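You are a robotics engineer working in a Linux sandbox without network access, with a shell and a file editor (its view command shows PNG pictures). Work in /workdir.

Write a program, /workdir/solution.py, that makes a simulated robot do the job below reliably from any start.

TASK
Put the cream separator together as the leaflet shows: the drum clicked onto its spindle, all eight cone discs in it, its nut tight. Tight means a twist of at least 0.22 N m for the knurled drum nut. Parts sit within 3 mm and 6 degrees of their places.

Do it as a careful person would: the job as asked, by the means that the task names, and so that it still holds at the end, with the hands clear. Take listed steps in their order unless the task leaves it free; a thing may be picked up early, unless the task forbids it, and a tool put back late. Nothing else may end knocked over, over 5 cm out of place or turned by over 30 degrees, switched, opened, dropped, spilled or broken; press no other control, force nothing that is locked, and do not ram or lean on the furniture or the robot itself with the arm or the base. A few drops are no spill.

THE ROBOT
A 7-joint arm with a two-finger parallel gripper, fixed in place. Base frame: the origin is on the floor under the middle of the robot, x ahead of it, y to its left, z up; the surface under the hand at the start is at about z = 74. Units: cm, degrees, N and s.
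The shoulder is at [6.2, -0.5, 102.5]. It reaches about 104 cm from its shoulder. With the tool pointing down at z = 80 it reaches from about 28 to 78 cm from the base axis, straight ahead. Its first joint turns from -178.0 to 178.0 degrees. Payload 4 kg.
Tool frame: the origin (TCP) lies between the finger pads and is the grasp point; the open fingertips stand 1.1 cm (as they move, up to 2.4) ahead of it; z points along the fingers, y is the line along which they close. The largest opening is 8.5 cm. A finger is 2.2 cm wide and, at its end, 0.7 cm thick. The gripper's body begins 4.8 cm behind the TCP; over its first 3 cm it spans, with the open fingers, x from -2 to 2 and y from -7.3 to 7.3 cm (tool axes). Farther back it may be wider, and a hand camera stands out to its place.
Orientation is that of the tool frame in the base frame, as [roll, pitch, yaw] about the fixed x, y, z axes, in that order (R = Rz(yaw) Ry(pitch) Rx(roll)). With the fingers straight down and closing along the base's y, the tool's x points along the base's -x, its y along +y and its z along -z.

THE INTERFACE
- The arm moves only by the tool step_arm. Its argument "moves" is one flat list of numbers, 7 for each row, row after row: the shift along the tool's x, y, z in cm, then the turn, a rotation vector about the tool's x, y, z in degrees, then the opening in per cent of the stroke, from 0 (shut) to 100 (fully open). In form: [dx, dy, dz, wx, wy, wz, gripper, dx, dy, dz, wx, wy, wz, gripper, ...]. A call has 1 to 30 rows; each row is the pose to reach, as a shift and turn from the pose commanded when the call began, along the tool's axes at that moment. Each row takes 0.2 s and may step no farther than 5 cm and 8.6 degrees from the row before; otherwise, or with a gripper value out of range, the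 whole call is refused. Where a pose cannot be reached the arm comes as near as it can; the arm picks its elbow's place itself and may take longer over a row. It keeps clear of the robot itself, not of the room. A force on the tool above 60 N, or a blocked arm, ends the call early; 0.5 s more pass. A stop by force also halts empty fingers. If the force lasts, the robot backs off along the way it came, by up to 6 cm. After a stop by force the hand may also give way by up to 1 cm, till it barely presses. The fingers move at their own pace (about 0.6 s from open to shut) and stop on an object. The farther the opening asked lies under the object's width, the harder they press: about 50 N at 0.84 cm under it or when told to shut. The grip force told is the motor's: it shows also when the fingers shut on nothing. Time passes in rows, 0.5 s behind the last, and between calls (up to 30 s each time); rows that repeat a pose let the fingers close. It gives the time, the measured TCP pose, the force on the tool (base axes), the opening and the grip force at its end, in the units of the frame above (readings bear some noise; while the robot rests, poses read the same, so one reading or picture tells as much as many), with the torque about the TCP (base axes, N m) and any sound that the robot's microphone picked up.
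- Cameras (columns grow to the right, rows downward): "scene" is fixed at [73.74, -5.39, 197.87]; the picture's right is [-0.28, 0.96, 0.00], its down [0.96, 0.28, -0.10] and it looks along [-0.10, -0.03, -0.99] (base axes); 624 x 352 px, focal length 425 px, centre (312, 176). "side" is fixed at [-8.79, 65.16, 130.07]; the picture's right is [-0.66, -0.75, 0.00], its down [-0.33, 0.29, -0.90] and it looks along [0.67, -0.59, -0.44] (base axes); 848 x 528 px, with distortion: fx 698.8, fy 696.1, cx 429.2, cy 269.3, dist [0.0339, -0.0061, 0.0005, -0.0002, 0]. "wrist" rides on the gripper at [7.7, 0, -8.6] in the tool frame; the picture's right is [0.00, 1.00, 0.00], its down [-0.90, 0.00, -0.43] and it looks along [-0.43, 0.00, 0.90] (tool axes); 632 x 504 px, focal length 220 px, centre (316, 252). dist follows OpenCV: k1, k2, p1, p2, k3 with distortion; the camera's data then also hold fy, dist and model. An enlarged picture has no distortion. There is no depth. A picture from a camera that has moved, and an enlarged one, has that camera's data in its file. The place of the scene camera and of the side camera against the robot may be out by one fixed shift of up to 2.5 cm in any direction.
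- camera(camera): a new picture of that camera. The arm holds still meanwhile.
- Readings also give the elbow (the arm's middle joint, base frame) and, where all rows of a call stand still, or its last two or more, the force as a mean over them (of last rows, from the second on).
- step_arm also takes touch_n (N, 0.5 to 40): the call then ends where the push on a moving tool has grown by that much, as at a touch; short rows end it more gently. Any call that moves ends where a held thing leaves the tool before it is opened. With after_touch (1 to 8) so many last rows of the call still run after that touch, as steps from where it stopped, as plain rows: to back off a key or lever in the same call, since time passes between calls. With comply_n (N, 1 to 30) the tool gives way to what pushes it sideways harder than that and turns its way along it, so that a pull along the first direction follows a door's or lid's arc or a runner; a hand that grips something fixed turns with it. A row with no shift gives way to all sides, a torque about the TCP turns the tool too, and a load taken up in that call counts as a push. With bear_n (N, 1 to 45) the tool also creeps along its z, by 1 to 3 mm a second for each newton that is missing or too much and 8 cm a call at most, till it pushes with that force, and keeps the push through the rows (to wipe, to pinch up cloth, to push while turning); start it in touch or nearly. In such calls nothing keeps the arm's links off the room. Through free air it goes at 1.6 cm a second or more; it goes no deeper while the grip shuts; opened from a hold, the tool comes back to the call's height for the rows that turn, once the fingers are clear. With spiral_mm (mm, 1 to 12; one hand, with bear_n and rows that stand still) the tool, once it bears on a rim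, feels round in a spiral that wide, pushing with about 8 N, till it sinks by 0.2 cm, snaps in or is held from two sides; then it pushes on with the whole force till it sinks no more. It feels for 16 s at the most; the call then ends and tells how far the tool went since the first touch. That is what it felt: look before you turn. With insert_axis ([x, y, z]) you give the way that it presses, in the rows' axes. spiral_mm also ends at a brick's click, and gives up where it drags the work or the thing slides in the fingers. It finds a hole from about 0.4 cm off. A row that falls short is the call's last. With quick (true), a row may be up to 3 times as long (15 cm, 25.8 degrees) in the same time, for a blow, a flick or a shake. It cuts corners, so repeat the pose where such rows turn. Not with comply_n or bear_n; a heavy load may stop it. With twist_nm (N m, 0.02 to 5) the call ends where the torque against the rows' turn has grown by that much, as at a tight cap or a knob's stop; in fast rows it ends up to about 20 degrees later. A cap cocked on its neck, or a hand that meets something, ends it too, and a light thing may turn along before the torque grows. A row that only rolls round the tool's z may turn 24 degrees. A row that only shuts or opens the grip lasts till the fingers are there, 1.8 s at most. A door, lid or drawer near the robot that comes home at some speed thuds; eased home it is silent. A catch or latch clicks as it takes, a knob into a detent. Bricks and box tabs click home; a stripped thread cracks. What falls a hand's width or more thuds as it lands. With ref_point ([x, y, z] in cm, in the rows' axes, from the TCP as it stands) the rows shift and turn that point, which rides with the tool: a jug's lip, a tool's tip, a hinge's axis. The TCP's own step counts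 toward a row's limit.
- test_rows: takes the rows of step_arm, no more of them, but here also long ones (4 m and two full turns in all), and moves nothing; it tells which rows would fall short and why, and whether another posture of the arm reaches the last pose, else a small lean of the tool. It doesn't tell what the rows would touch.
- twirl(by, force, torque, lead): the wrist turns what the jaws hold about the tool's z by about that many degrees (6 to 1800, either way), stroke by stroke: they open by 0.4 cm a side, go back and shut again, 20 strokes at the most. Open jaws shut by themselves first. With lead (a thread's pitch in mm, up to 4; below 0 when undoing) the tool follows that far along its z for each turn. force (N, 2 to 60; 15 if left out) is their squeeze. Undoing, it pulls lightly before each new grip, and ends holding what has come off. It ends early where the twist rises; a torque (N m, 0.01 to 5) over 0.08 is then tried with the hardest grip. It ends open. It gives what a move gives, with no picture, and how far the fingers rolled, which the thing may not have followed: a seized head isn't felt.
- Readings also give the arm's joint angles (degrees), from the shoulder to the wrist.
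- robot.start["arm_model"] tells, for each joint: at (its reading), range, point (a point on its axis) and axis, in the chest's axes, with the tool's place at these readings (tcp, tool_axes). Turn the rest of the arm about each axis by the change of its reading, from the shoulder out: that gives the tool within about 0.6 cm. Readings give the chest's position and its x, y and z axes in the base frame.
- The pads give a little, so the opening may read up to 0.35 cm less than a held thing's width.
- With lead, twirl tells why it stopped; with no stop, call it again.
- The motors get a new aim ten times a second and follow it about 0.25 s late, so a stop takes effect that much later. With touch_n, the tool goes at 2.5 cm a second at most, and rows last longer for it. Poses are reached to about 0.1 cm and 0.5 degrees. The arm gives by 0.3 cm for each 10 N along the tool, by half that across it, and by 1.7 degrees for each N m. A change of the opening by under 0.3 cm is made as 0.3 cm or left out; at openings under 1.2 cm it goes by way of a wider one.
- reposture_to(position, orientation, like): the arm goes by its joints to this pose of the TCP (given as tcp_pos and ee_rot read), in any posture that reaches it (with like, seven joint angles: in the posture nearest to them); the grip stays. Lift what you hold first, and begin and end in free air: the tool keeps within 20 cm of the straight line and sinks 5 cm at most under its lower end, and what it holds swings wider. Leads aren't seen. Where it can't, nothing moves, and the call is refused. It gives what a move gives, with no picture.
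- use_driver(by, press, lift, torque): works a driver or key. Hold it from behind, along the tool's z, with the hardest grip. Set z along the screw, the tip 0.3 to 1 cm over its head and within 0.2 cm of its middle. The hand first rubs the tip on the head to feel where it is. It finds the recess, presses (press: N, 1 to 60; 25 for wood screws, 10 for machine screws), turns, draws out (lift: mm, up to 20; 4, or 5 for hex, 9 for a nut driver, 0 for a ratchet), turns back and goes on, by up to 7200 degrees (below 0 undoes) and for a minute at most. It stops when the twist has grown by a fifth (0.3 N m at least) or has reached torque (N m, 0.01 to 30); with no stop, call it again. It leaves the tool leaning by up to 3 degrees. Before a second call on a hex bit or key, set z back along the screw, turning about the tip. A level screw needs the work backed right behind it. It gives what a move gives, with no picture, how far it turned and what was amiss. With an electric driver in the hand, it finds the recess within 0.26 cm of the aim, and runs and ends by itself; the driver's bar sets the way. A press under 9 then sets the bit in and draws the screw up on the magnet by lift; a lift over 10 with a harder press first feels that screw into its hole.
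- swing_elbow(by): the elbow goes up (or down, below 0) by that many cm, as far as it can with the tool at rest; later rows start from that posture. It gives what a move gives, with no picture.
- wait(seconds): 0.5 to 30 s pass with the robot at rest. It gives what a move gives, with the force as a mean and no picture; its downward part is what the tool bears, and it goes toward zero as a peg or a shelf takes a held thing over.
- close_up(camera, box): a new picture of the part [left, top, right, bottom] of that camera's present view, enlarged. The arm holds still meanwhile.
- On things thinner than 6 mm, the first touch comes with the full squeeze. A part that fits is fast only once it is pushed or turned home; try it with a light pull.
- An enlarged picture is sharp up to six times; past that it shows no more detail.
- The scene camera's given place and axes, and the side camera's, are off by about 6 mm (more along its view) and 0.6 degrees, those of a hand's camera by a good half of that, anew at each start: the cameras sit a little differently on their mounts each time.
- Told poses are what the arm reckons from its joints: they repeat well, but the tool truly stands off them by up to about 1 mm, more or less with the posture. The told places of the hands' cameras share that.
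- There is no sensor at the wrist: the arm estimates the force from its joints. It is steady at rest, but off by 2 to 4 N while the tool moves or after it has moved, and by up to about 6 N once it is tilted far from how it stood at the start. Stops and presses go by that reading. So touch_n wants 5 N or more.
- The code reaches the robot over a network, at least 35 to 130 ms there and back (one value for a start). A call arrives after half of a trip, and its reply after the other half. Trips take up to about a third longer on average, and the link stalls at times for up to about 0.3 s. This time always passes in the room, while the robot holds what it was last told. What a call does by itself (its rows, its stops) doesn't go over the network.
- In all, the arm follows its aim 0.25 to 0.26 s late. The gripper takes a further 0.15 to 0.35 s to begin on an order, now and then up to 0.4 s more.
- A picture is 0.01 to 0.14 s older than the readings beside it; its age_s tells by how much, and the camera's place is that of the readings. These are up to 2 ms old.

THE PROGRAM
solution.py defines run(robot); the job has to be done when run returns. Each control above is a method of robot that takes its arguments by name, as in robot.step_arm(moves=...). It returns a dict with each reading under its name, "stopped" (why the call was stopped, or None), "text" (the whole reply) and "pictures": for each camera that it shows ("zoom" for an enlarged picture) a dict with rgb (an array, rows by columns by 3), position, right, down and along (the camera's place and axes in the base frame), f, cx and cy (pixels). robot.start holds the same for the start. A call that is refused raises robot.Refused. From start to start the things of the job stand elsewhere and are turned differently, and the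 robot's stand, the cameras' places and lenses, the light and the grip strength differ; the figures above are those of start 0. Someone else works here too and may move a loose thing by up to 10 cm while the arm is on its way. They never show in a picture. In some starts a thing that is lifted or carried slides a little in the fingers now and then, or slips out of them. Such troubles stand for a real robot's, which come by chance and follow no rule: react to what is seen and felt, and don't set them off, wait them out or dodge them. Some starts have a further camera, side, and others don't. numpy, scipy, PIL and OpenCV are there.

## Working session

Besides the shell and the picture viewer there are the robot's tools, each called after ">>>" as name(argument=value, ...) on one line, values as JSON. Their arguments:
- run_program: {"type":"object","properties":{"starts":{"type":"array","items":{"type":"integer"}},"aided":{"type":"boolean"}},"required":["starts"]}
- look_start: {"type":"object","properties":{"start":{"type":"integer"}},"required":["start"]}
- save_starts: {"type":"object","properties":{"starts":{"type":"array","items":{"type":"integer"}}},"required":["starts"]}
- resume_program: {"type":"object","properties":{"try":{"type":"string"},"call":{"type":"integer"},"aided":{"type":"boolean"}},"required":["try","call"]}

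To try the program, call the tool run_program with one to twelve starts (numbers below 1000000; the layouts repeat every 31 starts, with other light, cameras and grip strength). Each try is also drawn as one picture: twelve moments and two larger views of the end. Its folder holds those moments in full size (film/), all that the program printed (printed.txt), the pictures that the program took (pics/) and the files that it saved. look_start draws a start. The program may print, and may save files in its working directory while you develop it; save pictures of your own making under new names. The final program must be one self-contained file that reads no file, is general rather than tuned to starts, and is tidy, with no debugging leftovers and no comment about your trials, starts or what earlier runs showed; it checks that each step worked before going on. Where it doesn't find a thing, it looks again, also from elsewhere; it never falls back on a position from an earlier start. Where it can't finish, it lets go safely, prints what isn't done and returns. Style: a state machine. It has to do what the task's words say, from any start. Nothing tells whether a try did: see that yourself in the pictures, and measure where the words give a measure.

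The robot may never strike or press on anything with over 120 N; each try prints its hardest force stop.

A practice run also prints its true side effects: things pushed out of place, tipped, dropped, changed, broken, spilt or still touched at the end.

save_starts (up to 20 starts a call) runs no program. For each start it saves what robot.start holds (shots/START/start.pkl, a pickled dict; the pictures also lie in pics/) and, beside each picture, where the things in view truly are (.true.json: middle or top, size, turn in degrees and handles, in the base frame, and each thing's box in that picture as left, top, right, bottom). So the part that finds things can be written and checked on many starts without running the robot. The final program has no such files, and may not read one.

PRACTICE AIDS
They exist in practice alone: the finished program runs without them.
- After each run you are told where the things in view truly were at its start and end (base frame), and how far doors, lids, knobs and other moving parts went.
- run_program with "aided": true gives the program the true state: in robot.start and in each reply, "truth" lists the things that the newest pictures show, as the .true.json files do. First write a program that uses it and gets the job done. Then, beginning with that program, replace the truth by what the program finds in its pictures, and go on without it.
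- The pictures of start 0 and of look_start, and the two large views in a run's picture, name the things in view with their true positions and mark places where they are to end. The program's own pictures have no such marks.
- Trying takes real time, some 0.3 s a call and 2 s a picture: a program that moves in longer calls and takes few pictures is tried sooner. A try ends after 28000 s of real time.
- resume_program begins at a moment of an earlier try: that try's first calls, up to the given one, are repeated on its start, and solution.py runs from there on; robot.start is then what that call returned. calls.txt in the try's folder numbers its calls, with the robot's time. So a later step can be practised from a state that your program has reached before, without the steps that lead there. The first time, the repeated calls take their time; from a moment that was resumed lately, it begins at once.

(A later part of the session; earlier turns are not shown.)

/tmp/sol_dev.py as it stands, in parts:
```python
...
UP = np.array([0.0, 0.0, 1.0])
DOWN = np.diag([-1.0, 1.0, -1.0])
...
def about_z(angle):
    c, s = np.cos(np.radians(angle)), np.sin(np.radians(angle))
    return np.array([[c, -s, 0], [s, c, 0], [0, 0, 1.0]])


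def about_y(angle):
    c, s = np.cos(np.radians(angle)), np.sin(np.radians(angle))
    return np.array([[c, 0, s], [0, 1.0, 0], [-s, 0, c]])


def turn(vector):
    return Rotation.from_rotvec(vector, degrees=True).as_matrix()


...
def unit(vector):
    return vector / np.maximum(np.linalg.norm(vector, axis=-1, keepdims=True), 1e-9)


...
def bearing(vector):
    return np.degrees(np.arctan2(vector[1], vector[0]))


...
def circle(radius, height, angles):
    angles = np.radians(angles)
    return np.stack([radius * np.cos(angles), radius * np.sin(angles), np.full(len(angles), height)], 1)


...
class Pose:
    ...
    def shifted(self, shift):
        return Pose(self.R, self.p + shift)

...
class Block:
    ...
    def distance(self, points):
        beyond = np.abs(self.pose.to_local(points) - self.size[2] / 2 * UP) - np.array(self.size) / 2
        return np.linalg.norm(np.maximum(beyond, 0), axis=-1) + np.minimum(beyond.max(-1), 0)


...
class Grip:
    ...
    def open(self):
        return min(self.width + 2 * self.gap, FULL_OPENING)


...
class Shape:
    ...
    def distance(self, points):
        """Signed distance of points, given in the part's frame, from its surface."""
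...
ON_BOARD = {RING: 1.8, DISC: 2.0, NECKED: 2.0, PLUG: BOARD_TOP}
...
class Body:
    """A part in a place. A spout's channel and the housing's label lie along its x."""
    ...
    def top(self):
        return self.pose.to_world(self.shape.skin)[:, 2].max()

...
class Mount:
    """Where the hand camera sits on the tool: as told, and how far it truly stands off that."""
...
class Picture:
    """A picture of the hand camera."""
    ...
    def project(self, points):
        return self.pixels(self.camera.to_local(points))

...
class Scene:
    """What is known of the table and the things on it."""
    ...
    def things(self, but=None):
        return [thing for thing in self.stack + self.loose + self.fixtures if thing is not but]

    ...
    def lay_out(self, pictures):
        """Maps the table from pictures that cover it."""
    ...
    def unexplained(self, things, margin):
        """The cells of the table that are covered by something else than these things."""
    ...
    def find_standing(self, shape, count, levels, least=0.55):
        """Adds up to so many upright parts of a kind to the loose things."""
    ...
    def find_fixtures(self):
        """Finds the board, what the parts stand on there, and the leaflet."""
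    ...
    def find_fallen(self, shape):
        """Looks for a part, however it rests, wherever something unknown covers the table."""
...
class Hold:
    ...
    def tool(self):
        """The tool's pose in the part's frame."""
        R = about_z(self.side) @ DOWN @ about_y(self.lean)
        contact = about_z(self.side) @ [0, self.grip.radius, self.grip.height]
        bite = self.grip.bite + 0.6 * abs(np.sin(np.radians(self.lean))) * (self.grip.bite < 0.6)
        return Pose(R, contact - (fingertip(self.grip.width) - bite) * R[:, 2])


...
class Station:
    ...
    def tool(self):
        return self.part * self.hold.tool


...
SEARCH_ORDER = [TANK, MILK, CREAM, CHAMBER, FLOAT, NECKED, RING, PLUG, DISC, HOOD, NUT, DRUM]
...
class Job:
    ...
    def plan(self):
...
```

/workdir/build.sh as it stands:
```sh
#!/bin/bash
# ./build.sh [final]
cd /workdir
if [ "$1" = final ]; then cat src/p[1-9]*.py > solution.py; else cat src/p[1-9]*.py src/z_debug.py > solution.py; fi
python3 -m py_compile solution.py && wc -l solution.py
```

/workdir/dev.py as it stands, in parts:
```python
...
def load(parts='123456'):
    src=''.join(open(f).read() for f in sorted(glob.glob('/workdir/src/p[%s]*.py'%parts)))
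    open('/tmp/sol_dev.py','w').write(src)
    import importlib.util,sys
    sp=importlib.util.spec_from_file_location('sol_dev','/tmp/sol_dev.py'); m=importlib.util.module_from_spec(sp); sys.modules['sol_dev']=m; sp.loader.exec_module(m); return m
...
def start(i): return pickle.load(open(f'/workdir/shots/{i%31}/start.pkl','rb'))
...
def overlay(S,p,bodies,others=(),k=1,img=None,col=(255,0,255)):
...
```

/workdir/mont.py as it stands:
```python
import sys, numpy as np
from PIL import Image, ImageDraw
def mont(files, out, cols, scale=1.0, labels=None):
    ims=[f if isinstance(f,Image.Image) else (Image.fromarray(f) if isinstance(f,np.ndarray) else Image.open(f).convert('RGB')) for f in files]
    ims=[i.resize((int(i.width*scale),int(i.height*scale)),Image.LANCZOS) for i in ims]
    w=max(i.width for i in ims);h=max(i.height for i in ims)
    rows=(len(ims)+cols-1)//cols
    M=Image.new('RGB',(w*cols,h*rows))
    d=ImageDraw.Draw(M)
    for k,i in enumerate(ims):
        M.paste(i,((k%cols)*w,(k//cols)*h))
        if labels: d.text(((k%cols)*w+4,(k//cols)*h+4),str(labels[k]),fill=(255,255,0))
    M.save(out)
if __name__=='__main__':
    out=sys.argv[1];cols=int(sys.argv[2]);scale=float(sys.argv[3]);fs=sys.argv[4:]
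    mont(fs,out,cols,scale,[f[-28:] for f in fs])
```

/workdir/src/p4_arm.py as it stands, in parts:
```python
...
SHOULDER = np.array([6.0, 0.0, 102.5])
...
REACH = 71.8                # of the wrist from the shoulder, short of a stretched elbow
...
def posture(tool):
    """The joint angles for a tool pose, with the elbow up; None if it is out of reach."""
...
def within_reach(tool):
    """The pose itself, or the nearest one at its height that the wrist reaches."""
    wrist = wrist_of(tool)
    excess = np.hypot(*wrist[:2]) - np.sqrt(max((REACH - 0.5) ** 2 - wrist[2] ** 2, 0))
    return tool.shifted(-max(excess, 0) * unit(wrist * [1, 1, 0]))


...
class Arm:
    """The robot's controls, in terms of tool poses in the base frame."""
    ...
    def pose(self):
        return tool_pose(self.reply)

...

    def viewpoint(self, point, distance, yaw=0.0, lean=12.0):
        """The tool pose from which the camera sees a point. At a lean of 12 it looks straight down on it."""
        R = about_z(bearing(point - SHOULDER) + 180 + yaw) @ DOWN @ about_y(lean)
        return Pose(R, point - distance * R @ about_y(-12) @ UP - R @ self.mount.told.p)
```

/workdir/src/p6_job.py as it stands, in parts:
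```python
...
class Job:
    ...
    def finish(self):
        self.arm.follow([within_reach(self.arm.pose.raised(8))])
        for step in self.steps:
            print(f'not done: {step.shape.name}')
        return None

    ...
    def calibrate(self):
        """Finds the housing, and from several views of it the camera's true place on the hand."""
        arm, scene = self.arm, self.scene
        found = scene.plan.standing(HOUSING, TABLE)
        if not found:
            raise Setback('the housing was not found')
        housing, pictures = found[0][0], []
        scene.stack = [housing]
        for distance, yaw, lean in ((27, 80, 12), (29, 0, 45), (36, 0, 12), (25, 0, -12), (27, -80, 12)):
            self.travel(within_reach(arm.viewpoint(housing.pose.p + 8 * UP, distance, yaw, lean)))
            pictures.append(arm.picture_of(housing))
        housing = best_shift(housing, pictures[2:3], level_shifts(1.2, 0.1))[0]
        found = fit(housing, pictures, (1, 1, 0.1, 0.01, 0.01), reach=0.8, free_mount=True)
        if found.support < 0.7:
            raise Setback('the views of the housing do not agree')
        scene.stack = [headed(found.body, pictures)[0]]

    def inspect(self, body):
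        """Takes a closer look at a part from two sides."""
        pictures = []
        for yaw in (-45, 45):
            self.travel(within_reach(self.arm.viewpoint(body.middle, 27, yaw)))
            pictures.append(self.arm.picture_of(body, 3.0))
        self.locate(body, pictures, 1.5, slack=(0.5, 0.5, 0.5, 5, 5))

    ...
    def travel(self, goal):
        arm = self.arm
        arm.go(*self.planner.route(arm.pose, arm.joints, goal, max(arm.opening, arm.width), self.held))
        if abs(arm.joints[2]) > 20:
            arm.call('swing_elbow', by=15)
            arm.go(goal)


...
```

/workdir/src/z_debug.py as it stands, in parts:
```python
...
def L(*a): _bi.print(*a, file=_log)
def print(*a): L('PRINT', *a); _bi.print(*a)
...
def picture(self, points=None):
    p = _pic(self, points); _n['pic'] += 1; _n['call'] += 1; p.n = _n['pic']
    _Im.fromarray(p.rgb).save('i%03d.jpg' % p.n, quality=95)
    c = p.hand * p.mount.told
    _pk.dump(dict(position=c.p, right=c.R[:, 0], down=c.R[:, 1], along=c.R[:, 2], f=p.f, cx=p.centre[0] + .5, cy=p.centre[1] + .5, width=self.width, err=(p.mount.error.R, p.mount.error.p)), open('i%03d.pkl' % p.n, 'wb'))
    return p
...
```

>>> run_program(starts=[8,0])

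```text
start 8: the program ran to its end; ended at 28 s after 15 calls; force stops 0; side effects: none; picture: runs/008_start8/film.png
truly, at the start (base frame, cm): rubber ring middle [58.5, 31.5, 76.0], turned -84.0 degrees; cone disc middle [40.5, 40.2, 77.1], turned -84.0 degrees; cone disc middle [41.4, 31.7, 77.1], turned -84.0 degrees; cone disc middle [42.3, 23.3, 77.1], turned -84.0 degrees; cone disc middle [43.2, 14.8, 77.1], turned -84.0 degrees; cone disc middle [48.9, 41.1, 77.1], turned -84.0 degrees; cone disc middle [49.8, 32.6, 77.1], turned -84.0 degrees; cone disc middle [50.7, 24.2, 77.1], turned -84.0 degrees; cone disc middle [51.7, 15.7, 77.1], turned -84.0 degrees; necked disc middle [57.4, 42.0, 77.8], turned -84.0 degrees; drum hood middle [49.2, -17.7, 78.4], turned -105.0 degrees; milk spout middle [77.0, -3.8, 78.2], turned 23.0 degrees; cream spout middle [68.6, -26.9, 75.8], turned -134.0 degrees; float chamber middle [44.1, -31.8, 75.9], turned -80.0 degrees; float middle [71.5, 15.8, 75.1], turned 8.0 degrees; milk tank middle [49.1, -50.8, 78.2], turned -91.0 degrees
truly, at the end (base frame, cm): rubber ring middle [58.5, 31.5, 76.0], turned -84.0 degrees; cone disc middle [40.5, 40.2, 77.1], turned -84.0 degrees; cone disc middle [41.4, 31.7, 77.1], turned -84.0 degrees; cone disc middle [42.3, 23.3, 77.1], turned -84.0 degrees; cone disc middle [43.2, 14.8, 77.1], turned -84.0 degrees; cone disc middle [48.9, 41.1, 77.1], turned -84.0 degrees; cone disc middle [49.8, 32.6, 77.1], turned -84.0 degrees; cone disc middle [50.7, 24.2, 77.1], turned -84.0 degrees; cone disc middle [51.7, 15.7, 77.1], turned -84.0 degrees; necked disc middle [57.4, 42.0, 77.8], turned -84.0 degrees; drum hood middle [49.2, -17.7, 78.4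], turned -105.0 degrees; milk spout middle [77.0, -3.8, 78.2], turned 23.0 degrees; cream spout middle [68.6, -26.9, 75.8], turned -134.0 degrees; float chamber middle [44.1, -31.8, 75.9], turned -80.0 degrees; float middle [71.5, 15.8, 75.1], turned 8.0 degrees; milk tank middle [49.1, -50.8, 78.2], turned -91.0 degrees
survey: a place is out of reach
not done: drum base
not done: rubber ring
not done: cone disc
not done: cone disc
not done: cone disc
not done: cone disc
not done: cone disc
not done: cone disc
not done: cone disc
not done: cone disc
not done: necked disc
not done: drum hood
not done: drum nut
not done: milk spout
not done: cream spout
not done: float chamber
not done: float
not done: milk tank
not done: plug

start 0: the program ran to its end; ended at 27 s after 15 calls; force stops 0; side effects: none; picture: runs/008_start0/film.png
truly, at the start (base frame, cm): rubber ring middle [62.4, 26.8, 76.0], turned -89.0 degrees; cone disc middle [45.2, 37.0, 77.1], turned -89.0 degrees; cone disc middle [45.4, 28.5, 77.1], turned -89.0 degrees; cone disc middle [45.6, 20.0, 77.1], turned -89.0 degrees; cone disc middle [45.8, 11.5, 77.1], turned -89.0 degrees; cone disc middle [53.7, 37.2, 77.1], turned -89.0 degrees; cone disc middle [53.9, 28.7, 77.1], turned -89.0 degrees; cone disc middle [54.1, 20.2, 77.1], turned -89.0 degrees; cone disc middle [54.3, 11.7, 77.1], turned -89.0 degrees; necked disc middle [62.2, 37.3, 77.8], turned -89.0 degrees; drum hood middle [46.8, -24.4, 78.4], turned 42.0 degrees; milk spout middle [77.0, -10.3, 78.2], turned 109.0 degrees; cream spout middle [72.8, -35.1, 75.8], turned -2.0 degrees; float chamber middle [51.1, -38.9, 75.9], turned -99.0 degrees; float middle [73.4, 21.2, 75.1], turned -116.0 degrees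; milk tank middle [45.8, -57.0, 78.2], turned -92.0 degrees
truly, at the end (base frame, cm): rubber ring middle [62.4, 26.8, 76.0], turned -89.0 degrees; cone disc middle [45.2, 37.0, 77.1], turned -89.0 degrees; cone disc middle [45.4, 28.5, 77.1], turned -89.0 degrees; cone disc middle [45.6, 20.0, 77.1], turned -89.0 degrees; cone disc middle [45.8, 11.5, 77.1], turned -89.0 degrees; cone disc middle [53.7, 37.2, 77.1], turned -89.0 degrees; cone disc middle [53.9, 28.7, 77.1], turned -89.0 degrees; cone disc middle [54.1, 20.2, 77.1], turned -89.0 degrees; cone disc middle [54.3, 11.7, 77.1], turned -89.0 degrees; necked disc middle [62.2, 37.3, 77.8], turned -89.0 degrees; drum hood middle [46.8, -24.4, 78.4], turned 42.0 degrees; milk spout middle [77.0, -10.3, 78.2], turned 109.0 degrees; cream spout middle [72.8, -35.1, 75.8], turned -2.0 degrees; float chamber middle [51.1, -38.9, 75.9], turned -99.0 degrees; float middle [73.4, 21.2, 75.1], turned -116.0 degrees; milk tank middle [45.8, -57.0, 78.2], turned -92.0 degrees
survey: a place is out of reach
not done: drum base
not done: rubber ring
not done: cone disc
not done: cone disc
not done: cone disc
not done: cone disc
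not done: cone disc
not done: cone disc
not done: cone disc
not done: cone disc
not done: necked disc
not done: drum hood
not done: drum nut
not done: milk spout
not done: cream spout
not done: float chamber
not done: float
not done: milk tank
not done: plug
```

```bash
cd /workdir && python3 - <<'E'
s=open('src/p4_arm.py').read()
s=s.replace('''    excess = np.hypot(*wrist[:2]) - np.sqrt(max((REACH - 0.5) ** 2 - wrist[2] ** 2, 0))
    return tool.shifted(-max(excess, 0) * unit(wrist * [1, 1, 0]))
''','''    out = np.hypot(*wrist[:2])
    nearest, farthest = np.sqrt(np.maximum(np.array([29.0, REACH - 0.5]) ** 2 - wrist[2] ** 2, 15.0 ** 2))
    return tool.shifted((np.clip(out, nearest, farthest) - out) * unit(wrist * [1, 1, 0]))
''')
s=s.replace('''    def viewpoint(self, point, distance, yaw=0.0, lean=12.0):
        """The tool pose from which the camera sees a point. At a lean of 12 it looks straight down on it."""
        R = about_z(bearing(point - SHOULDER) + 180 + yaw) @ DOWN @ about_y(lean)
        return Pose(R, point - distance * R @ about_y(-12) @ UP - R @ self.mount.told.p)
''','''    def viewpoint(self, point, distance, yaw=0.0, lean=12.0, aside=0.0):
        """A tool pose from which the camera sees a point. At a lean of 12 it looks straight down on it."""
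        R = about_z(bearing(point - SHOULDER) + 180 + yaw) @ DOWN @ about_y(lean)
        sight = R @ about_y(-12) @ turn([aside, 0, 0]) @ UP
        return within_reach(Pose(R, point - distance * sight - R @ self.mount.told.p))
''')
open('src/p4_arm.py','w').write(s)
s=open('src/p6_job.py').read()
s=s.replace('''        for distance, yaw, lean in ((27, 80, 12), (29, 0, 45), (36, 0, 12), (25, 0, -12), (27, -80, 12)):
            self.travel(within_reach(arm.viewpoint(housing.pose.p + 8 * UP, distance, yaw, lean)))
''','''        for view in ((28, 88, 8, 30), (26, 60, 30, 0), (36, 0, 12, 0), (26, -40, -12, 0), (24, -88, 12, 0)):
            self.travel(arm.viewpoint(housing.pose.p + 8 * UP, *view))
''')
s=s.replace("self.travel(within_reach(self.arm.viewpoint(body.middle, 27, yaw)))","self.travel(self.arm.viewpoint(body.middle, 27, yaw))")
s=s.replace('''        for step in self.steps:
            print(f'not done: {step.shape.name}')
''','''        if self.steps:
            print('not done:', ', '.join(dict.fromkeys(step.shape.name for step in self.steps)))
''')
open('src/p6_job.py','w').write(s)
E
./build.sh; python3 - <<'E'
from dev import *
S=load('123456')
class Rb: pass
rb=Rb(); rb.start=start(0); a=S.Arm(rb)
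for x in (48,58,70):
  for view in ((28, 88, 8, 30), (26, 60, 30, 0), (36, 0, 12, 0), (26, -40, -12, 0), (24, -88, 12, 0)):
    P=np.array([x,0,82.]); t=a.viewpoint(P,*view); print(x,view,np.round((t*a.mount.told).p-P),np.round(t.p-P),np.round(S.posture(t)))
E
cat > show.py <<'E'
"""show.py RUN n1 n2 ... : the program's pictures with the fits drawn in"""
from dev import *
import sys,types
S=load('123456')
d=glob.glob('/workdir/runs/'+sys.argv[1]+'*')[0]; i=int(d.split('start')[1].split('_')[0])
shapes={v.name:v for v in vars(S).values() if isinstance(v,S.Shape)}
fits=pickle.load(open(d+'/fits.pkl','rb'))
def lp(n,m=None):
    p=pickle.load(open(f'{d}/i{n:03d}.pkl','rb')); p['rgb']=np.array(Image.open(f'{d}/i{n:03d}.jpg'))
    if m is None:
        m=S.Mount(start(i)); m.error=S.Pose(*p['err'])
    return S.Picture(p,m,p['width'])
if __name__=='__main__':
    ims=[];L=[]
    ns=[a for a in sys.argv[2:] if not a.startswith('-')]
    ns=[n for a in ns for n in (range(int(a.split(':')[0]),int(a.split(':')[1])+1) if ':' in a else [int(a)])]
    for n in ns:
        try: p=lp(n)
        except FileNotFoundError: continue
        f=[f for f in fits if n in f[1]]
        if f and '-raw' not in sys.argv:
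            f=f[-1]; ims.append(overlay(S,p,[S.Body(shapes[f[0]],S.Pose(f[2],f[3]))],[S.Body(shapes[o[0]],S.Pose(o[1],o[2])) for o in f[5] if o[0] in shapes])); L.append('%d %s %.2f'%(n,f[0],f[4]))
        else: ims.append(p.rgb); L.append(n)
    cols=min(len(ims),4 if len(ims)>6 or len(ims)==4 else 3)
    mont(ims,'v/a.png',cols,1 if len(ims)<3 else .8 if cols==3 else .7,L)
E
```

```text
1459 solution.py
48 (28, 88, 8, 30) [14.  1. 24.] [14. -5. 15.] [-10.  38.   0.  67.  -8.  76. 100.]
48 (26, 60, 30, 0) [-4. -7. 25.] [-5. -9. 13.] [-37.  18.   0. 113. -35.  59. 119.]
48 (36, 0, 12, 0) [ 0.  0. 36.] [-6. -0. 26.] [ -0.  -1.   0. 103.  -0.  66.   0.]
48 (26, -40, -12, 0) [ 8. -7. 24.] [ 1. -1. 17.] [ -6.  26.   0.  84.  -7.  79. -32.]
48 (24, -88, 12, 0) [ 0.  0. 24.] [-0.  6. 14.] [  16.   22.    0.   97.   13.   64. -110.]
58 (28, 88, 8, 30) [14.  1. 24.] [14. -5. 15.] [-8. 56.  0. 32. -8. 93. 96.]
58 (26, 60, 30, 0) [-4. -7. 25.] [-5. -9. 13.] [-30.  27.   0.  97. -35.  61. 109.]
58 (36, 0, 12, 0) [ 0.  0. 36.] [-6. -0. 26.] [-0. 12.  0. 88. -0. 68.  0.]
58 (26, -40, -12, 0) [ 8. -7. 24.] [ 1. -1. 17.] [ -5.  40.   0.  60.  -7.  90. -34.]
58 (24, -88, 12, 0) [ 0.  0. 24.] [-0.  6. 14.] [  13.   34.    0.   77.   12.   72. -105.]
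70 (28, 88, 8, 30) [ 3.  3. 24.] [ 3. -4. 15.] [-7. 58.  0. 29. -8. 94. 94.]
70 (26, 60, 30, 0) [-4. -7. 25.] [-5. -9. 13.] [-24.  40.   0.  74. -33.  67.  97.]
70 (36, 0, 12, 0) [ 0.  0. 36.] [-6. -0. 26.] [-0. 29.  0. 63. -0. 76.  0.]
70 (26, -40, -12, 0) [ 4. -7. 24.] [-3. -1. 17.] [ -4.  56.   0.  29.  -7. 105. -37.]
70 (24, -88, 12, 0) [ 0.  0. 24.] [-0.  6. 14.] [ 11.  52.   0.  42.  12.  88. -99.]
```

>>> run_program(starts=[8])

```text
start 8: the program ran to its end; ended at 114 s after 58 calls; force stops 0; side effects: none; picture: runs/009_start8/film.png
truly, at the start (base frame, cm): rubber ring middle [58.5, 31.5, 76.0], turned -84.0 degrees; cone disc middle [40.5, 40.2, 77.1], turned -84.0 degrees; cone disc middle [41.4, 31.7, 77.1], turned -84.0 degrees; cone disc middle [42.3, 23.3, 77.1], turned -84.0 degrees; cone disc middle [43.2, 14.8, 77.1], turned -84.0 degrees; cone disc middle [48.9, 41.1, 77.1], turned -84.0 degrees; cone disc middle [49.8, 32.6, 77.1], turned -84.0 degrees; cone disc middle [50.7, 24.2, 77.1], turned -84.0 degrees; cone disc middle [51.7, 15.7, 77.1], turned -84.0 degrees; necked disc middle [57.4, 42.0, 77.8], turned -84.0 degrees; drum hood middle [49.2, -17.7, 78.4], turned -105.0 degrees; milk spout middle [77.0, -3.8, 78.2], turned 23.0 degrees; cream spout middle [68.6, -26.9, 75.8], turned -134.0 degrees; float chamber middle [44.1, -31.8, 75.9], turned -80.0 degrees; float middle [71.5, 15.8, 75.1], turned 8.0 degrees; milk tank middle [49.1, -50.8, 78.2], turned -91.0 degrees
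truly, at the end (base frame, cm): rubber ring middle [58.5, 31.5, 76.0], turned -84.0 degrees; cone disc middle [40.5, 40.2, 77.1], turned -84.0 degrees; cone disc middle [41.4, 31.7, 77.1], turned -84.0 degrees; cone disc middle [42.3, 23.3, 77.1], turned -84.0 degrees; cone disc middle [43.2, 14.8, 77.1], turned -84.0 degrees; cone disc middle [48.9, 41.1, 77.1], turned -84.0 degrees; cone disc middle [49.8, 32.6, 77.1], turned -84.0 degrees; cone disc middle [50.7, 24.2, 77.1], turned -84.0 degrees; cone disc middle [51.7, 15.7, 77.1], turned -84.0 degrees; necked disc middle [57.4, 42.0, 77.8], turned -84.0 degrees; drum hood middle [49.2, -17.7, 78.4], turned -105.0 degrees; milk spout middle [77.0, -3.8, 78.2], turned 23.0 degrees; cream spout middle [68.6, -26.9, 75.8], turned -134.0 degrees; float chamber middle [44.1, -31.8, 75.9], turned -80.0 degrees; float middle [71.5, 15.8, 75.1], turned 8.0 degrees; milk tank middle [49.1, -50.8, 78.2], turned -91.0 degrees
carry: the rubber ring does not sit right in the fingers
not done: rubber ring, cone disc, necked disc, drum hood, drum nut, milk spout, cream spout, float chamber, float, milk tank, plug
```

```bash
cd /workdir && sed -i 's/(28, 88, 8, 30)/(28, 88, 8, -30)/' src/p6_job.py; cut -c1-330 runs/009_start8/log.txt; python3 show.py 009_start8 5:20
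```

```text
SURVEY drum base (c0)
  c1 t1 step_1  p[45.12  8.91 40.04] e[0.01 0.01 0.04] 0.2 F[ 0  0 -1] w0.00/39 q[-31  25 -72  74  24  97 144] 
  c2 t7 repos  p[ 47.01 -42.07  44.01] F[-2  2  1] w0.00/39 q[-51  37   0  31 -10 104  48] 
  c3 t8 step_1  p[ 46.98 -41.89  44.01] e[-0.02  0.11  0.01] 0.4 F[-1  0  0] w0.00/39 q[-51  36   0  33 -10 103  48] 
  c5 t10 step_7  p[ 46.87 -13.93  43.92] e[-0.13  0.07 -0.08] 0.3 F[-2 -1  2] w0.00/39 q[-28   8  -6  75  -4  85  22] 
  c7 t13 step_7  p[46.89 13.95 43.86] e[-0.11 -0.05 -0.14] 0.2 F[-2  2  1] w0.00/40 q[  3   9 -23  75   9  86 -26] 
  c9 t16 step_7  p[47.   41.93 43.95] e[ 0.   -0.07 -0.05] 0.2 F[-2  0  1] w0.00/39 q[ 44  38 -25  31  28 105 -54] 
  c11 t24 step_29  p[72.32 -2.71 22.46] e[-0.1   0.01 -0.07] 0.3 F[0 2 0] w0.00/39 q[-14  61 -42  28  28  96  85] mean force: [-0.86, 1.64, -0.11]
  c12 t26 swing {'by': 15} p[72.33 -2.69 22.5 ] F[-1  2  0] w0.00/39 q[-11  59 -22  29  10  94  90] out of reach, approached as far as the arm can: row 1
  c13 t26 step_1  p[72.48 -2.68 22.44] e[ 0.06  0.04 -0.09] 0.4 F[-1 -1  0] w0.00/39 q[-11  59 -22  28  11  95  90] 
  c15 t30 step_16  p[53.55 -7.24 21.25] e[ 0.   -0.04 -0.1 ] 0.3 F[2 0 1] w0.00/39 q[-49  32 -33  96 -16  54  93] mean force: [1.09, 0.73, 1.84]
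  c16 t32 swing {'by': 15} p[53.54 -7.22 21.26] F[0 0 2] w0.00/40 q[-43  30 -23  96 -23  56  99] out of reach, approached as far as the arm can: row 1
  c17 t32 step_1  p[53.55 -7.23 21.38] e[ 0.   -0.03  0.03] 0.4 F[0 2 2] w0.00/40 q[-42  29 -22  96 -23  56  98] 
  c19 t38 step_21  p[52.7   1.8  33.96] e[0.06 0.02 0.05] 0.4 F[0 0 0] w0.00/39 q[-1 13 -4 87  1 68 -1] mean force: [-0.31, 0.5, 0.04]
  c21 t41 step_16  p[59.4   1.19 24.88] e[ 0.05 -0.07 -0.  ] 0.3 F[-2  2  0] w0.00/39 q[ -1  41   4  59  -9  91 -33] mean force: [-1.79, 1.3, 0.46]
  c23 t46 step_17  p[58.03  7.72 21.94] e[ 0.05 -0.03  0.03] 0.2 F[-2 -1  2] w0.00/39 q[ 27  35  22  76   0  71 -95] mean force: [-1.66, -0.53, 1.42]
  c24 t46 swing {'by': 15} p[58.04  7.71 21.91] F[-2 -1  2] w0.00/40 q[ 27  35  22  76   0  71 -95] out of reach, approached as far as the arm can: row 1
  c25 t47 step_1  p[57.94  7.8  21.88] e[-0.04  0.05 -0.03] 0.1 F[0 0 1] w0.00/40 q[ 28  35  22  76   0  71 -95] 
  fit housing i[5, 6, 7, 8, 9] sup 0.99 n1032 p[58.32  2.14  0.05] rel[-0.08  0.14  0.05] moved[-0.28  0.34  0.05] tilt 0.0
  fit drum base i[1, 2, 3, 4] sup 0.30 n796 p[85.05 35.09 -0.1 ] rel[26.74 32.95 -0.15] moved[ 0.12 -0.05 -0.1 ] tilt 1.2
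  fit drum base i[1, 2, 3, 4] sup 0.31 n362 p[81.91 30.11 12.65] rel[23.59 27.96 12.6 ] moved[-0.02  0.22 -0.15] tilt 179.5
  fit drum base i[1, 2, 3, 4] sup 0.35 n600 p[84.15 27.34  4.05] rel[25.83 25.2   4.  ] moved[-0.03  0.07  0.04] tilt 105.5
  fit drum base i[1, 2, 3, 4] sup 0.74 n1278 p[50.13 -7.61  0.06] rel[-8.19 -9.75  0.01] moved[ 0.09 -0.11  0.06] tilt 0.2
  fit drum base i[1, 2, 3, 4] sup 0.45 n509 p[49.85 -9.29 12.9 ] rel[ -8.47 -11.43  12.85] moved[-0.19  0.21  0.1 ] tilt 178.2
  fit drum base i[1, 2, 3, 4] sup 0.39 n595 p[55.37 -1.84  3.98] rel[-2.95 -3.98  3.93] moved[-0.07  0.05 -0.04] tilt 104.4
  fit drum base i[1, 2, 3, 4] sup 0.32 n341 p[91.66 16.56  0.02] rel[33.34 14.42 -0.04] moved[-0.1  -0.01  0.02] tilt 1.1
  fit drum base i[1, 2, 3, 4] sup 0.42 n222 p[86.53 16.09 12.8 ] rel[28.21 13.95 12.75] moved[0.02 0.02 0.  ] tilt 179.2
  fit drum base i[1, 2, 3, 4] sup 0.46 n514 p[82.56 18.52  4.22] rel[24.24 16.38  4.16] moved[-0.18 -0.08  0.2 ] tilt 106.9
  fit drum base i[1, 2, 3, 4] sup 0.32 n784 p[87.72 26.08  0.01] rel[29.41 23.93 -0.05] moved[-0.16  0.12  0.01] tilt 1.1
  fit drum base i[1, 2, 3, 4] sup 0.43 n243 p[86.29 24.67 12.69] rel[27.97 22.53 12.64] moved[-0.09 -0.03 -0.11] tilt 179.4
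  fit drum base i[1, 2, 3, 4] sup 0.43 n487 p[92.19 20.47  4.09] rel[33.87 18.33  4.04] moved[-0.04 -0.08  0.07] tilt 105.3
  fit drum base i[1, 2, 3, 4] sup 0.27 n476 p[ 54.16 -54.31  -0.01] rel[ -4.16 -56.45  -0.06] moved[ 0.03 -0.03 -0.01] tilt 0.8
  fit drum base i[1, 2, 3, 4] sup 0.27 n263 p[ 57.15 -57.57  12.83] rel[ -1.17 -59.71  12.78] moved[ 0.02 -0.03  0.03] tilt 177.9
  fit drum base i[1, 2, 3, 4] sup 0.35 n347 p[ 50.05 -63.32   3.92] rel[ -8.27 -65.46   3.87] moved[ 0.06  0.08 -0.1 ] tilt 107.8
  mount [ 0.03  0.28 -0.76] [-0.15 -0.35 -0.22] housing [58.32  2.14 74.05] label 180 [('milk tank', [49.0, -51.0], 0), ('milk spout', [76.0, -2.0], 0), ('cream spout', [70.0, -28.0], 0), ('float chamber', [44.0, -32.0], 0), ('float', [71.0, 16.0], 0), ('necked disc', [57.0, 42.0], 0), ('rubber ring', [58.0, 31.0], 0), ('plug', 
CHOOSE drum base (c26)
PLAN drum base (c26)
  plan final=True Hold(grip=Grip(height=9.0, width=1.56, bite=1.5, squeeze=1.0, radius=0.0, gap=0.6, leans=(0, 8, 16)), side=np.int64(165), lean=0) | [58.32  2.14 80.35] side 180 drop 0.0 rise 5.5 cost 0.3 0.3 cpu 0.1
APPROACH drum base (c26)
  c27 t71 step_20  p[50.03 -7.61 16.04] e[-0.1   0.03  0.03] 0.2 F[-1  1  2] w2.80/0 q[-10  28   0  99   0  53  -5] 
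  fit drum base i[10] sup 0.95 n326 p[50.17 -7.65  0.28] rel[-8.15 -9.79  0.22] moved[ 0.04 -0.04  0.21] tilt 0.7
  c29 t72 step_2  p[50.26 -7.66 12.73] e[-0.02  0.03  0.01] 0.2 F[-1  1  1] w2.80/0 q[-10  31   0 101   0  48  -5] 
  fit drum base i[10, 11] sup 0.93 n651 p[50.15 -7.66  0.26] rel[-8.17 -9.8   0.21] moved[-0.02 -0.01 -0.01] tilt 1.0
GRASP drum base (c30)
  c31 t73 step_1  p[50.26 -7.69 12.42] e[-0.06  0.03  0.01] 0.2 F[-1  0  1] w2.80/0 q[-10  31   0 101   0  48  -5] 
  c32 t75 step_6 {'touch_n': 9} p[50.27 -7.76 10.18] e[-0.05 -0.04 -0.03] 0.2 F[-1  3  1] w2.80/0 q[-10  33   0 102  -1  44  -4] 
  c33 t76 step_1  p[50.28 -7.76 10.22] e[-0.04 -0.04  0.01] 0.2 F[-1  3  1] w2.80/0 q[-10  33   0 102  -1  44  -4] 
  c34 t77 step_2  p[50.29 -7.72 10.22] e[-0.02  0.01  0.01] 0.4 F[-2  2  2] w1.60/44 q[-10  33   0 102   0  44  -4] mean force: [-1.75, 2.38, 1.93]
  c35 t79 step_5  p[50.32 -7.7  16.27] e[-0.    0.02  0.06] 0.3 F[-2  0 -3] w1.60/44 q[-10  28   0  98   0  54  -4] 
  fit drum base i[12] sup 0.95 n252 p[50.16 -7.66  6.27] rel[-8.16 -9.8   6.21] moved[-0.03 -0.04 -0.05] tilt 1.7
  held [-0.01  0.02  0.07] 1.6
CARRY drum base (c36)
  c37 t82 step_14  p[58.06  2.22 21.77] e[ 0.01  0.04 -0.12] 0.2 F[ 0  2 -2] w1.60/44 q[ 0 32 -4 80  2 67 -4] 
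  fit drum base i[13] sup 0.94 n252 p[58.2   2.18 11.77] rel[-0.12  0.04 11.72] moved[-0.14  0.    0.02] tilt 0.2
  held [-0.02  0.02  0.1 ] 1.5
SET drum base (c38)
  c39 t83 step_1  p[58.06  2.18 21.19] e[-0.01  0.01 -0.02] 0.3 F[-1  1  0] w1.60/44 q[ 0 32 -4 81  2 66 -4] 
  c40 t86 step_9 {'touch_n': 7} p[58.12  2.19 16.93] e[0.05 0.02 0.04] 0.3 F[-1  1 -1] w1.60/44 q[ 0 35 -4 84  3 60 -4] 
  c41 t87 step_3 {'touch_n': 6} p[58.18  2.19 16.7 ] e[0.11 0.02 0.36] 0.3 F[0 2 0] w1.60/44 q[ 0 35 -4 84  3 60 -4] stopped in row 3: the force on the tool changed by as much as was asked; the commanded pose now lies on the row's line, as far along as the tool got
  c42 t90 step_10 {'bear_n': 40} p[58.61  2.15 14.4 ] e[ 0.43 -0.04 -2.3 ] 1.1 F[-1  1 24] w1.60/45 q[ 0 37 -4 86  3 55 -4] mean force: [-3.39, 0.65, 22.92] | heard: snap
  c43 t92 step_2  p[58.61  2.15 14.39] e[ 0.    0.   -0.01] 0.1 F[-1  1  2] w2.80/0 q[ 0 37 -3 86  3 55 -4] mean force: [-1.02, 0.98, 2.5]
  c44 t94 step_6  p[57.76  2.14 20.34] e[-0.31 -0.03 -1.57] 1.0 F[-1  0  0] w2.80/0 q[ 0 33 -3 81  2 66 -4] 
CHECK drum base (c44)
  fit drum base i[14] sup 0.96 n325 p[58.37  2.14  6.57] rel[ 0.05 -0.    6.52] moved[ 0.05 -0.    0.22] tilt 0.8
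CHOOSE rubber ring (c45)
PLAN rubber ring (c45)
  plan final=True Hold(grip=Grip(height=0.25, width=7.1, bite=0.55, squeeze=0.3, radius=0.0, gap=0.6, leans=(0, 8, 16, 24, 32, 40)), side=np.int64(210), lean=0) | [58.32  2.14 82.55] side 180 drop 5.0 rise 12.1 cost 0.5 4.4 cpu 1.5
APPROACH rubber ring (c45)
  c46 t100 step_20  p[58.39 31.47  9.27] e[-0.01  0.07  0.16] 0.2 F[-1  1  0] w8.32/0 q[27 52 -9 65  8 63 -6] 
  fit rubber ring i[15] sup 0.92 n230 p[58.42 31.41  1.83] rel[ 0.1  29.26  1.77] moved[0.02 0.01 0.03] tilt 0.1
  c48 t101 step_2  p[58.41 31.47  5.65] e[-0.01  0.07  0.01] 0.1 F[-1  2  3] w8.32/0 q[27 55 -9 67  8 59 -6] 
  fit rubber ring i[15, 16] sup 0.92 n458 p[58.43 31.41  1.83] rel[ 0.11 29.27  1.78] moved[0.01 0.01 0.01] tilt 0.2
GRASP rubber ring (c49)
  c50 t102 step_1  p[58.41 31.46  5.34] e[-0.02  0.05 -0.01] 0.1 F[-2  3  2] w8.32/0 q[27 55 -9 67  8 58 -6] 
  c51 t104 step_6 {'touch_n': 9} p[58.45 31.42  3.15] e[0.02 0.01 0.  ] 0.1 F[-2  2  2] w8.32/0 q[27 57 -9 68  9 56 -6] 
  c52 t105 step_1  p[58.45 31.42  3.17] e[0.02 0.01 0.02] 0.1 F[-1  2  2] w8.32/0 q[27 57 -9 68  9 56 -6] 
  c53 t106 step_2  p[58.45 31.43  3.19] e[0.01 0.02 0.04] 0.2 F[-2  2  1] w6.83/1 q[27 57 -9 68  9 56 -6] mean force: [-1.71, 2.17, 1.44]
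  c54 t108 step_5  p[58.49 31.43  9.19] e[0.06 0.02 0.04] 0.0 F[-1  1 -1] w6.83/1 q[27 52 -9 65  8 63 -6] 
  fit rubber ring i[17] sup 0.93 n209 p[58.36 31.33  7.5 ] rel[ 0.04 29.19  7.45] moved[-0.1  -0.08 -0.33] tilt 1.6
  held [-0.03  0.05  0.4 ] 1.5
CARRY rubber ring (c55)
  c56 t112 step_20  p[58.33  2.12 22.36] e[ 0.03 -0.07 -0.  ] 0.3 F[-1  1  0] w6.80/0 q[ 1 32 -2 78  2 68 -3] 
  fit rubber ring i[18] sup 0.36 n210 p[58.31  2.21 20.78] rel[-0.01  0.07 20.72] moved[-0.03  0.14  0.12] tilt 1.4
PRINT carry: the rubber ring does not sit right in the fingers
FINISH rubber ring (c57)
  c58 t114 step_3  p[58.36  2.17 30.44] e[0.03 0.05 0.08] 0.1 F[-1  1  0] w6.80/0 q[ 1 29 -2 68  1 82 -3] 
PRINT not done: rubber ring, cone disc, necked disc, drum hood, drum nut, milk spout, cream spout, float chamber, float, milk tank, plug
```

View /workdir/v/a.png

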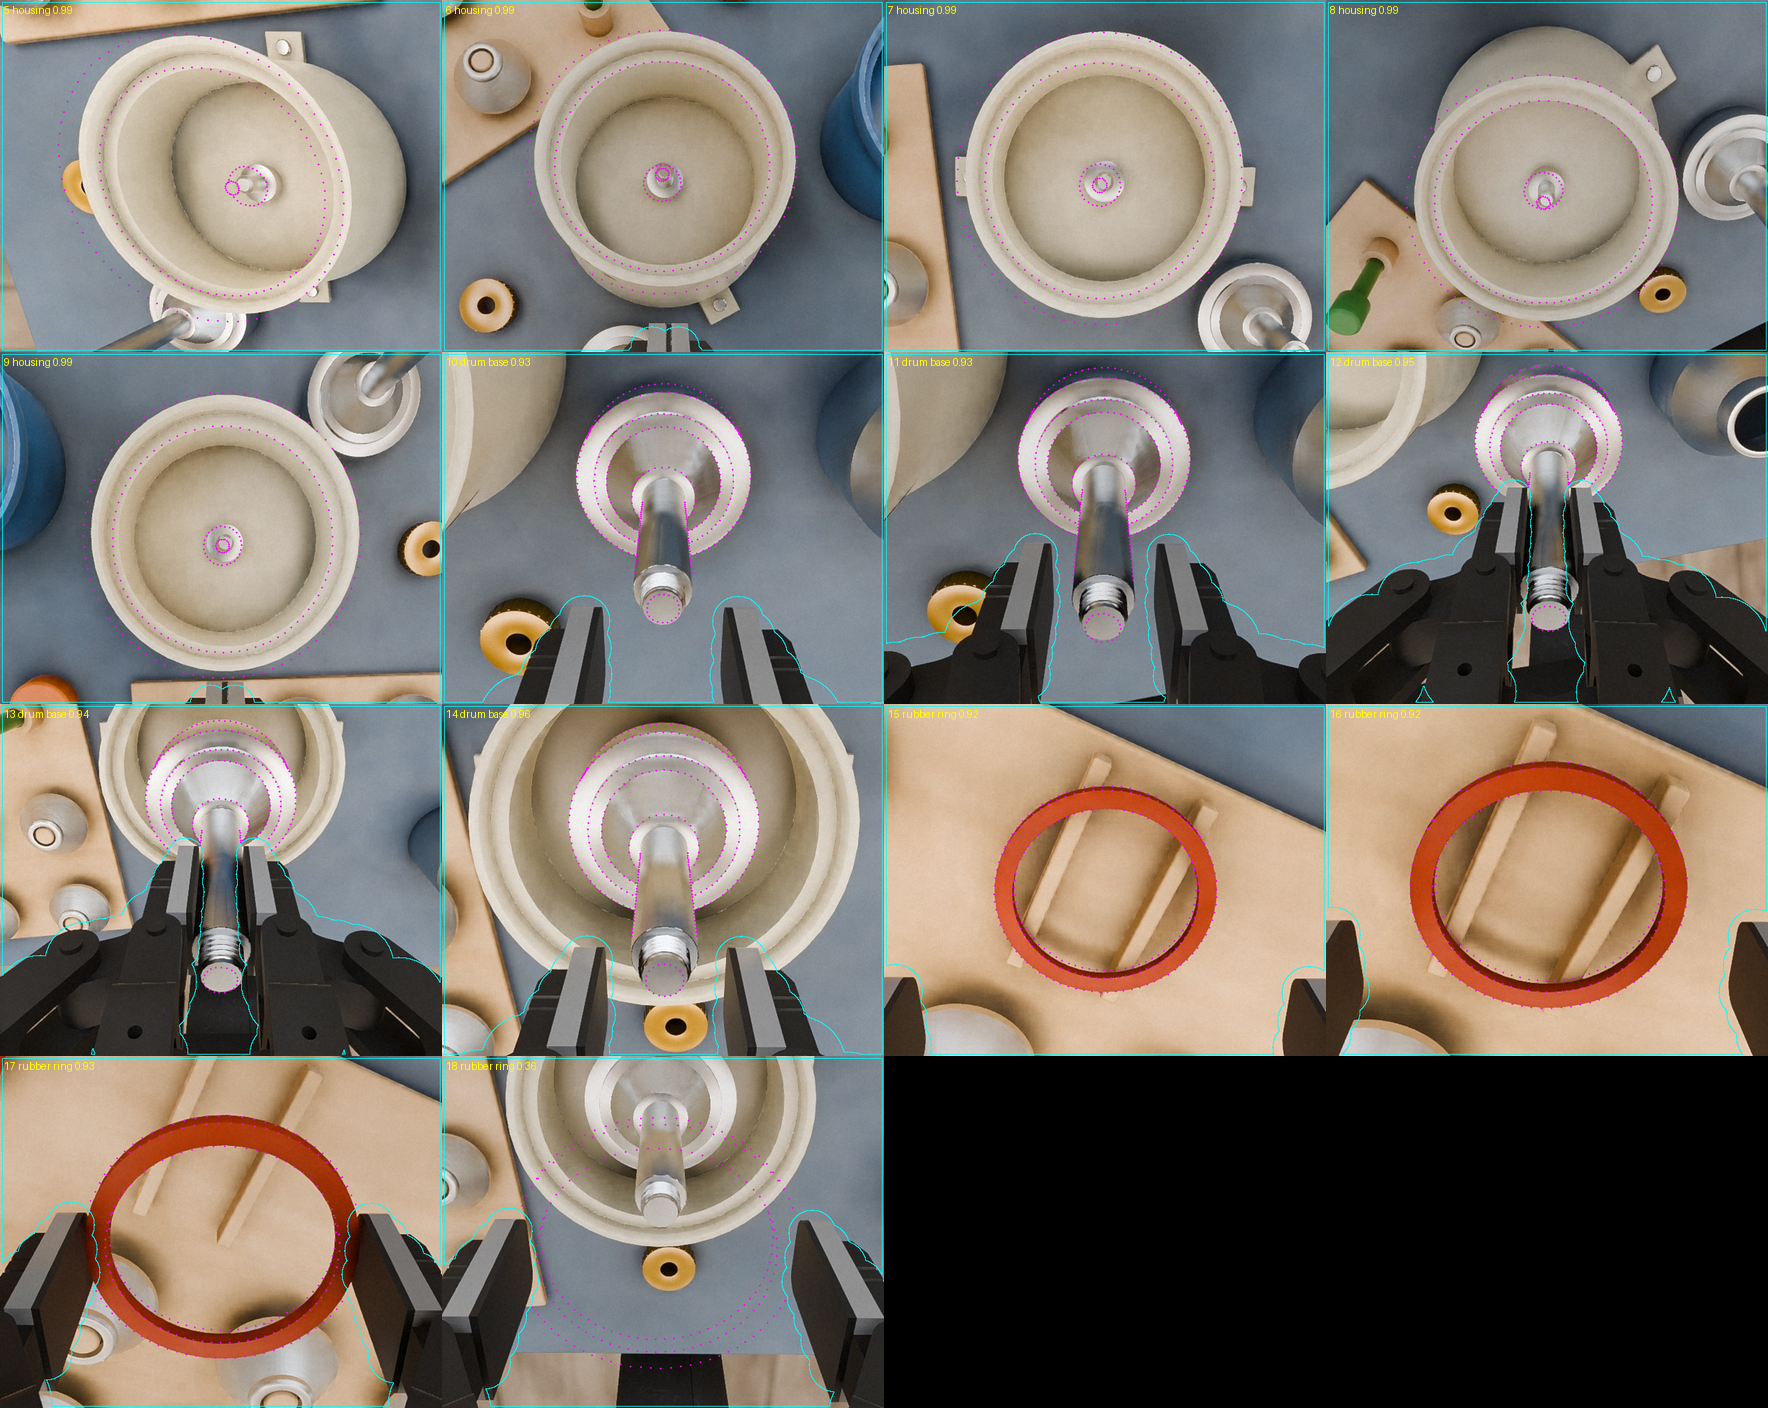

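```bash
cd /workdir && cat > rl.py <<'E'
from dev import *
S=load('123456')
np.set_printoptions(precision=2,suppress=True,linewidth=200)
shapes={v.name:v for v in vars(S).values() if isinstance(v,S.Shape)}
class Run:
    def __init__(s,name):
        s.d=glob.glob('/workdir/runs/'+name)[0]; s.i=int(s.d.split('start')[1].split('_')[0])
        s.fits=pickle.load(open(s.d+'/fits.pkl','rb'))
        last=sorted(glob.glob(s.d+'/i*.pkl'))[-1]; p=pickle.load(open(last,'rb'))
        s.m=S.Mount(start(s.i)); s.m.error=S.Pose(*p['err'])
        if 'told' in p: s.m.told=S.Pose(*p['told'])
    def pic(s,n):
        p=pickle.load(open(f'{s.d}/i{n:03d}.pkl','rb')); p['rgb']=np.array(Image.open(f'{s.d}/i{n:03d}.jpg'))
        return S.Picture(p,s.m,p['width'])
    def fit(s,n):
        f=[f for f in s.fits if n in f[1]]
        if not f: return None
        f=f[-1]; return S.Body(shapes[f[0]],S.Pose(f[2],f[3])),[S.Body(shapes[o[0]],S.Pose(o[1],o[2])) for o in f[5] if o[0] in shapes],f[4]
E
cat > show.py <<'E'
"""show.py RUN n1 n2 a:b ... : the program's pictures with the fits drawn in"""
from rl import *
import sys
R=Run(sys.argv[1]); ims=[];L=[]
ns=[a for a in sys.argv[2:] if not a.startswith('-')]
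for n in [n for a in ns for n in (range(int(a.split(':')[0]),int(a.split(':')[1])+1) if ':' in a else [int(a)])]:
    try: p=R.pic(n)
    except FileNotFoundError: continue
    f=R.fit(n)
    if f and '-raw' not in sys.argv: ims.append(overlay(S,p,[f[0]],f[1])); L.append('%d %s %.2f'%(n,f[0].shape.name,f[2]))
    else: ims.append(p.rgb); L.append(n)
cols=min(len(ims),4 if len(ims)>6 or len(ims)==4 else 3)
mont(ims,'v/a.png',cols,1 if len(ims)<3 else .8 if cols==3 else .65,L)
E
sed -i "s/err=(p.mount.error.R, p.mount.error.p))/err=(p.mount.error.R, p.mount.error.p), told=(p.mount.told.R, p.mount.told.p))/" src/z_debug.py
cat > t6.py <<'E'
from rl import *
import sys
ims=[]
for name in sys.argv[1:]:
    R=Run(name); ps=[R.pic(n) for n in range(1,5)]; sc=S.Scene(); sc.lay_out(ps); sc.stack=[R.fit(5)[0]]
    for sh in S.SEARCH_ORDER[:-1]: sc.find_standing(sh,8 if sh is S.DISC else 1,[S.ON_BOARD.get(sh,0)])
    sc.find_fixtures(); un=sc.unexplained(sc.things(),1.2); sc.find_fallen(S.DRUM); print(name,len(sc.loose),np.round(sc.board.size,1),sc.loose[-1].pose.p,sc.loose[-1].pose.tilt)
    im=np.zeros(sc.top.shape+(3,),np.uint8)
    for p,y in zip(ps,(-42,-14,14,42)):
        v,c=sc.plan.view(p,75); sel=c&((np.abs(sc.plan.xy[...,1]-y)<14)|(im.sum(2)==0)); im[sel]=v[sel]
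    P=np.concatenate([sc.plan.xy,np.full(sc.top.shape+(1,),74.5)],-1)
    im[un]=im[un]//2+np.array([127,0,0],np.uint8)
    for th in sc.things():
        d=np.min([th.distance(P+[0,0,z]) for z in ((0,1,2,3,5) if isinstance(th,S.Body) else (0,))],0); im[np.abs(d-.1)<.1]=(255,0,255)
    im[cv2.morphologyEx(np.uint8(sc.top),cv2.MORPH_GRADIENT,np.ones((2,2)))>0]=(0,255,0)
    ims.append(im[::-1,::-1].copy())
mont(ims,'v/a.png',min(len(ims),3),1 if len(ims)<3 else .75,sys.argv[1:])
E
python3 t6.py 009_start8
cat > t7.py <<'E'
from rl import *
R=Run('009_start8'); ims=[]
# unrolled section views: for each picture, the plane through the axis that faces the camera squarely is only valid at silhouettes; draw candidate circles instead
for n,base in ((10,(50.15,-7.66,74.05)),(11,(50.15,-7.66,74.05)),(14,(58.36,2.14,80.35))):
    p=R.pic(n); im=cv2.resize(p.rgb,None,fx=1.6,fy=1.6,interpolation=cv2.INTER_CUBIC)
    for r,z in ((3.55,0),(3.55,2.4),(2.8,2.4),(2.8,2.85),(2.3,2.85),(1.2,4.6),(.78,4.6),(.78,11.7),(.48,12.8)):
        for u in p.project(np.array(base)+S.circle(r,z,np.arange(0,360,12))): cv2.circle(im,tuple(int(round(x)) for x in (u+.5)*1.6-.5),1,(255,0,255),-1)
    ims.append(im[:,200:800])
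mont(ims,'v/b.png',3,1)
E
python3 t7.py
```

```text
009_start8 19 [25.4 34.2  0.8] [50.13 -7.61 74.06] 0.24603857489888856
```

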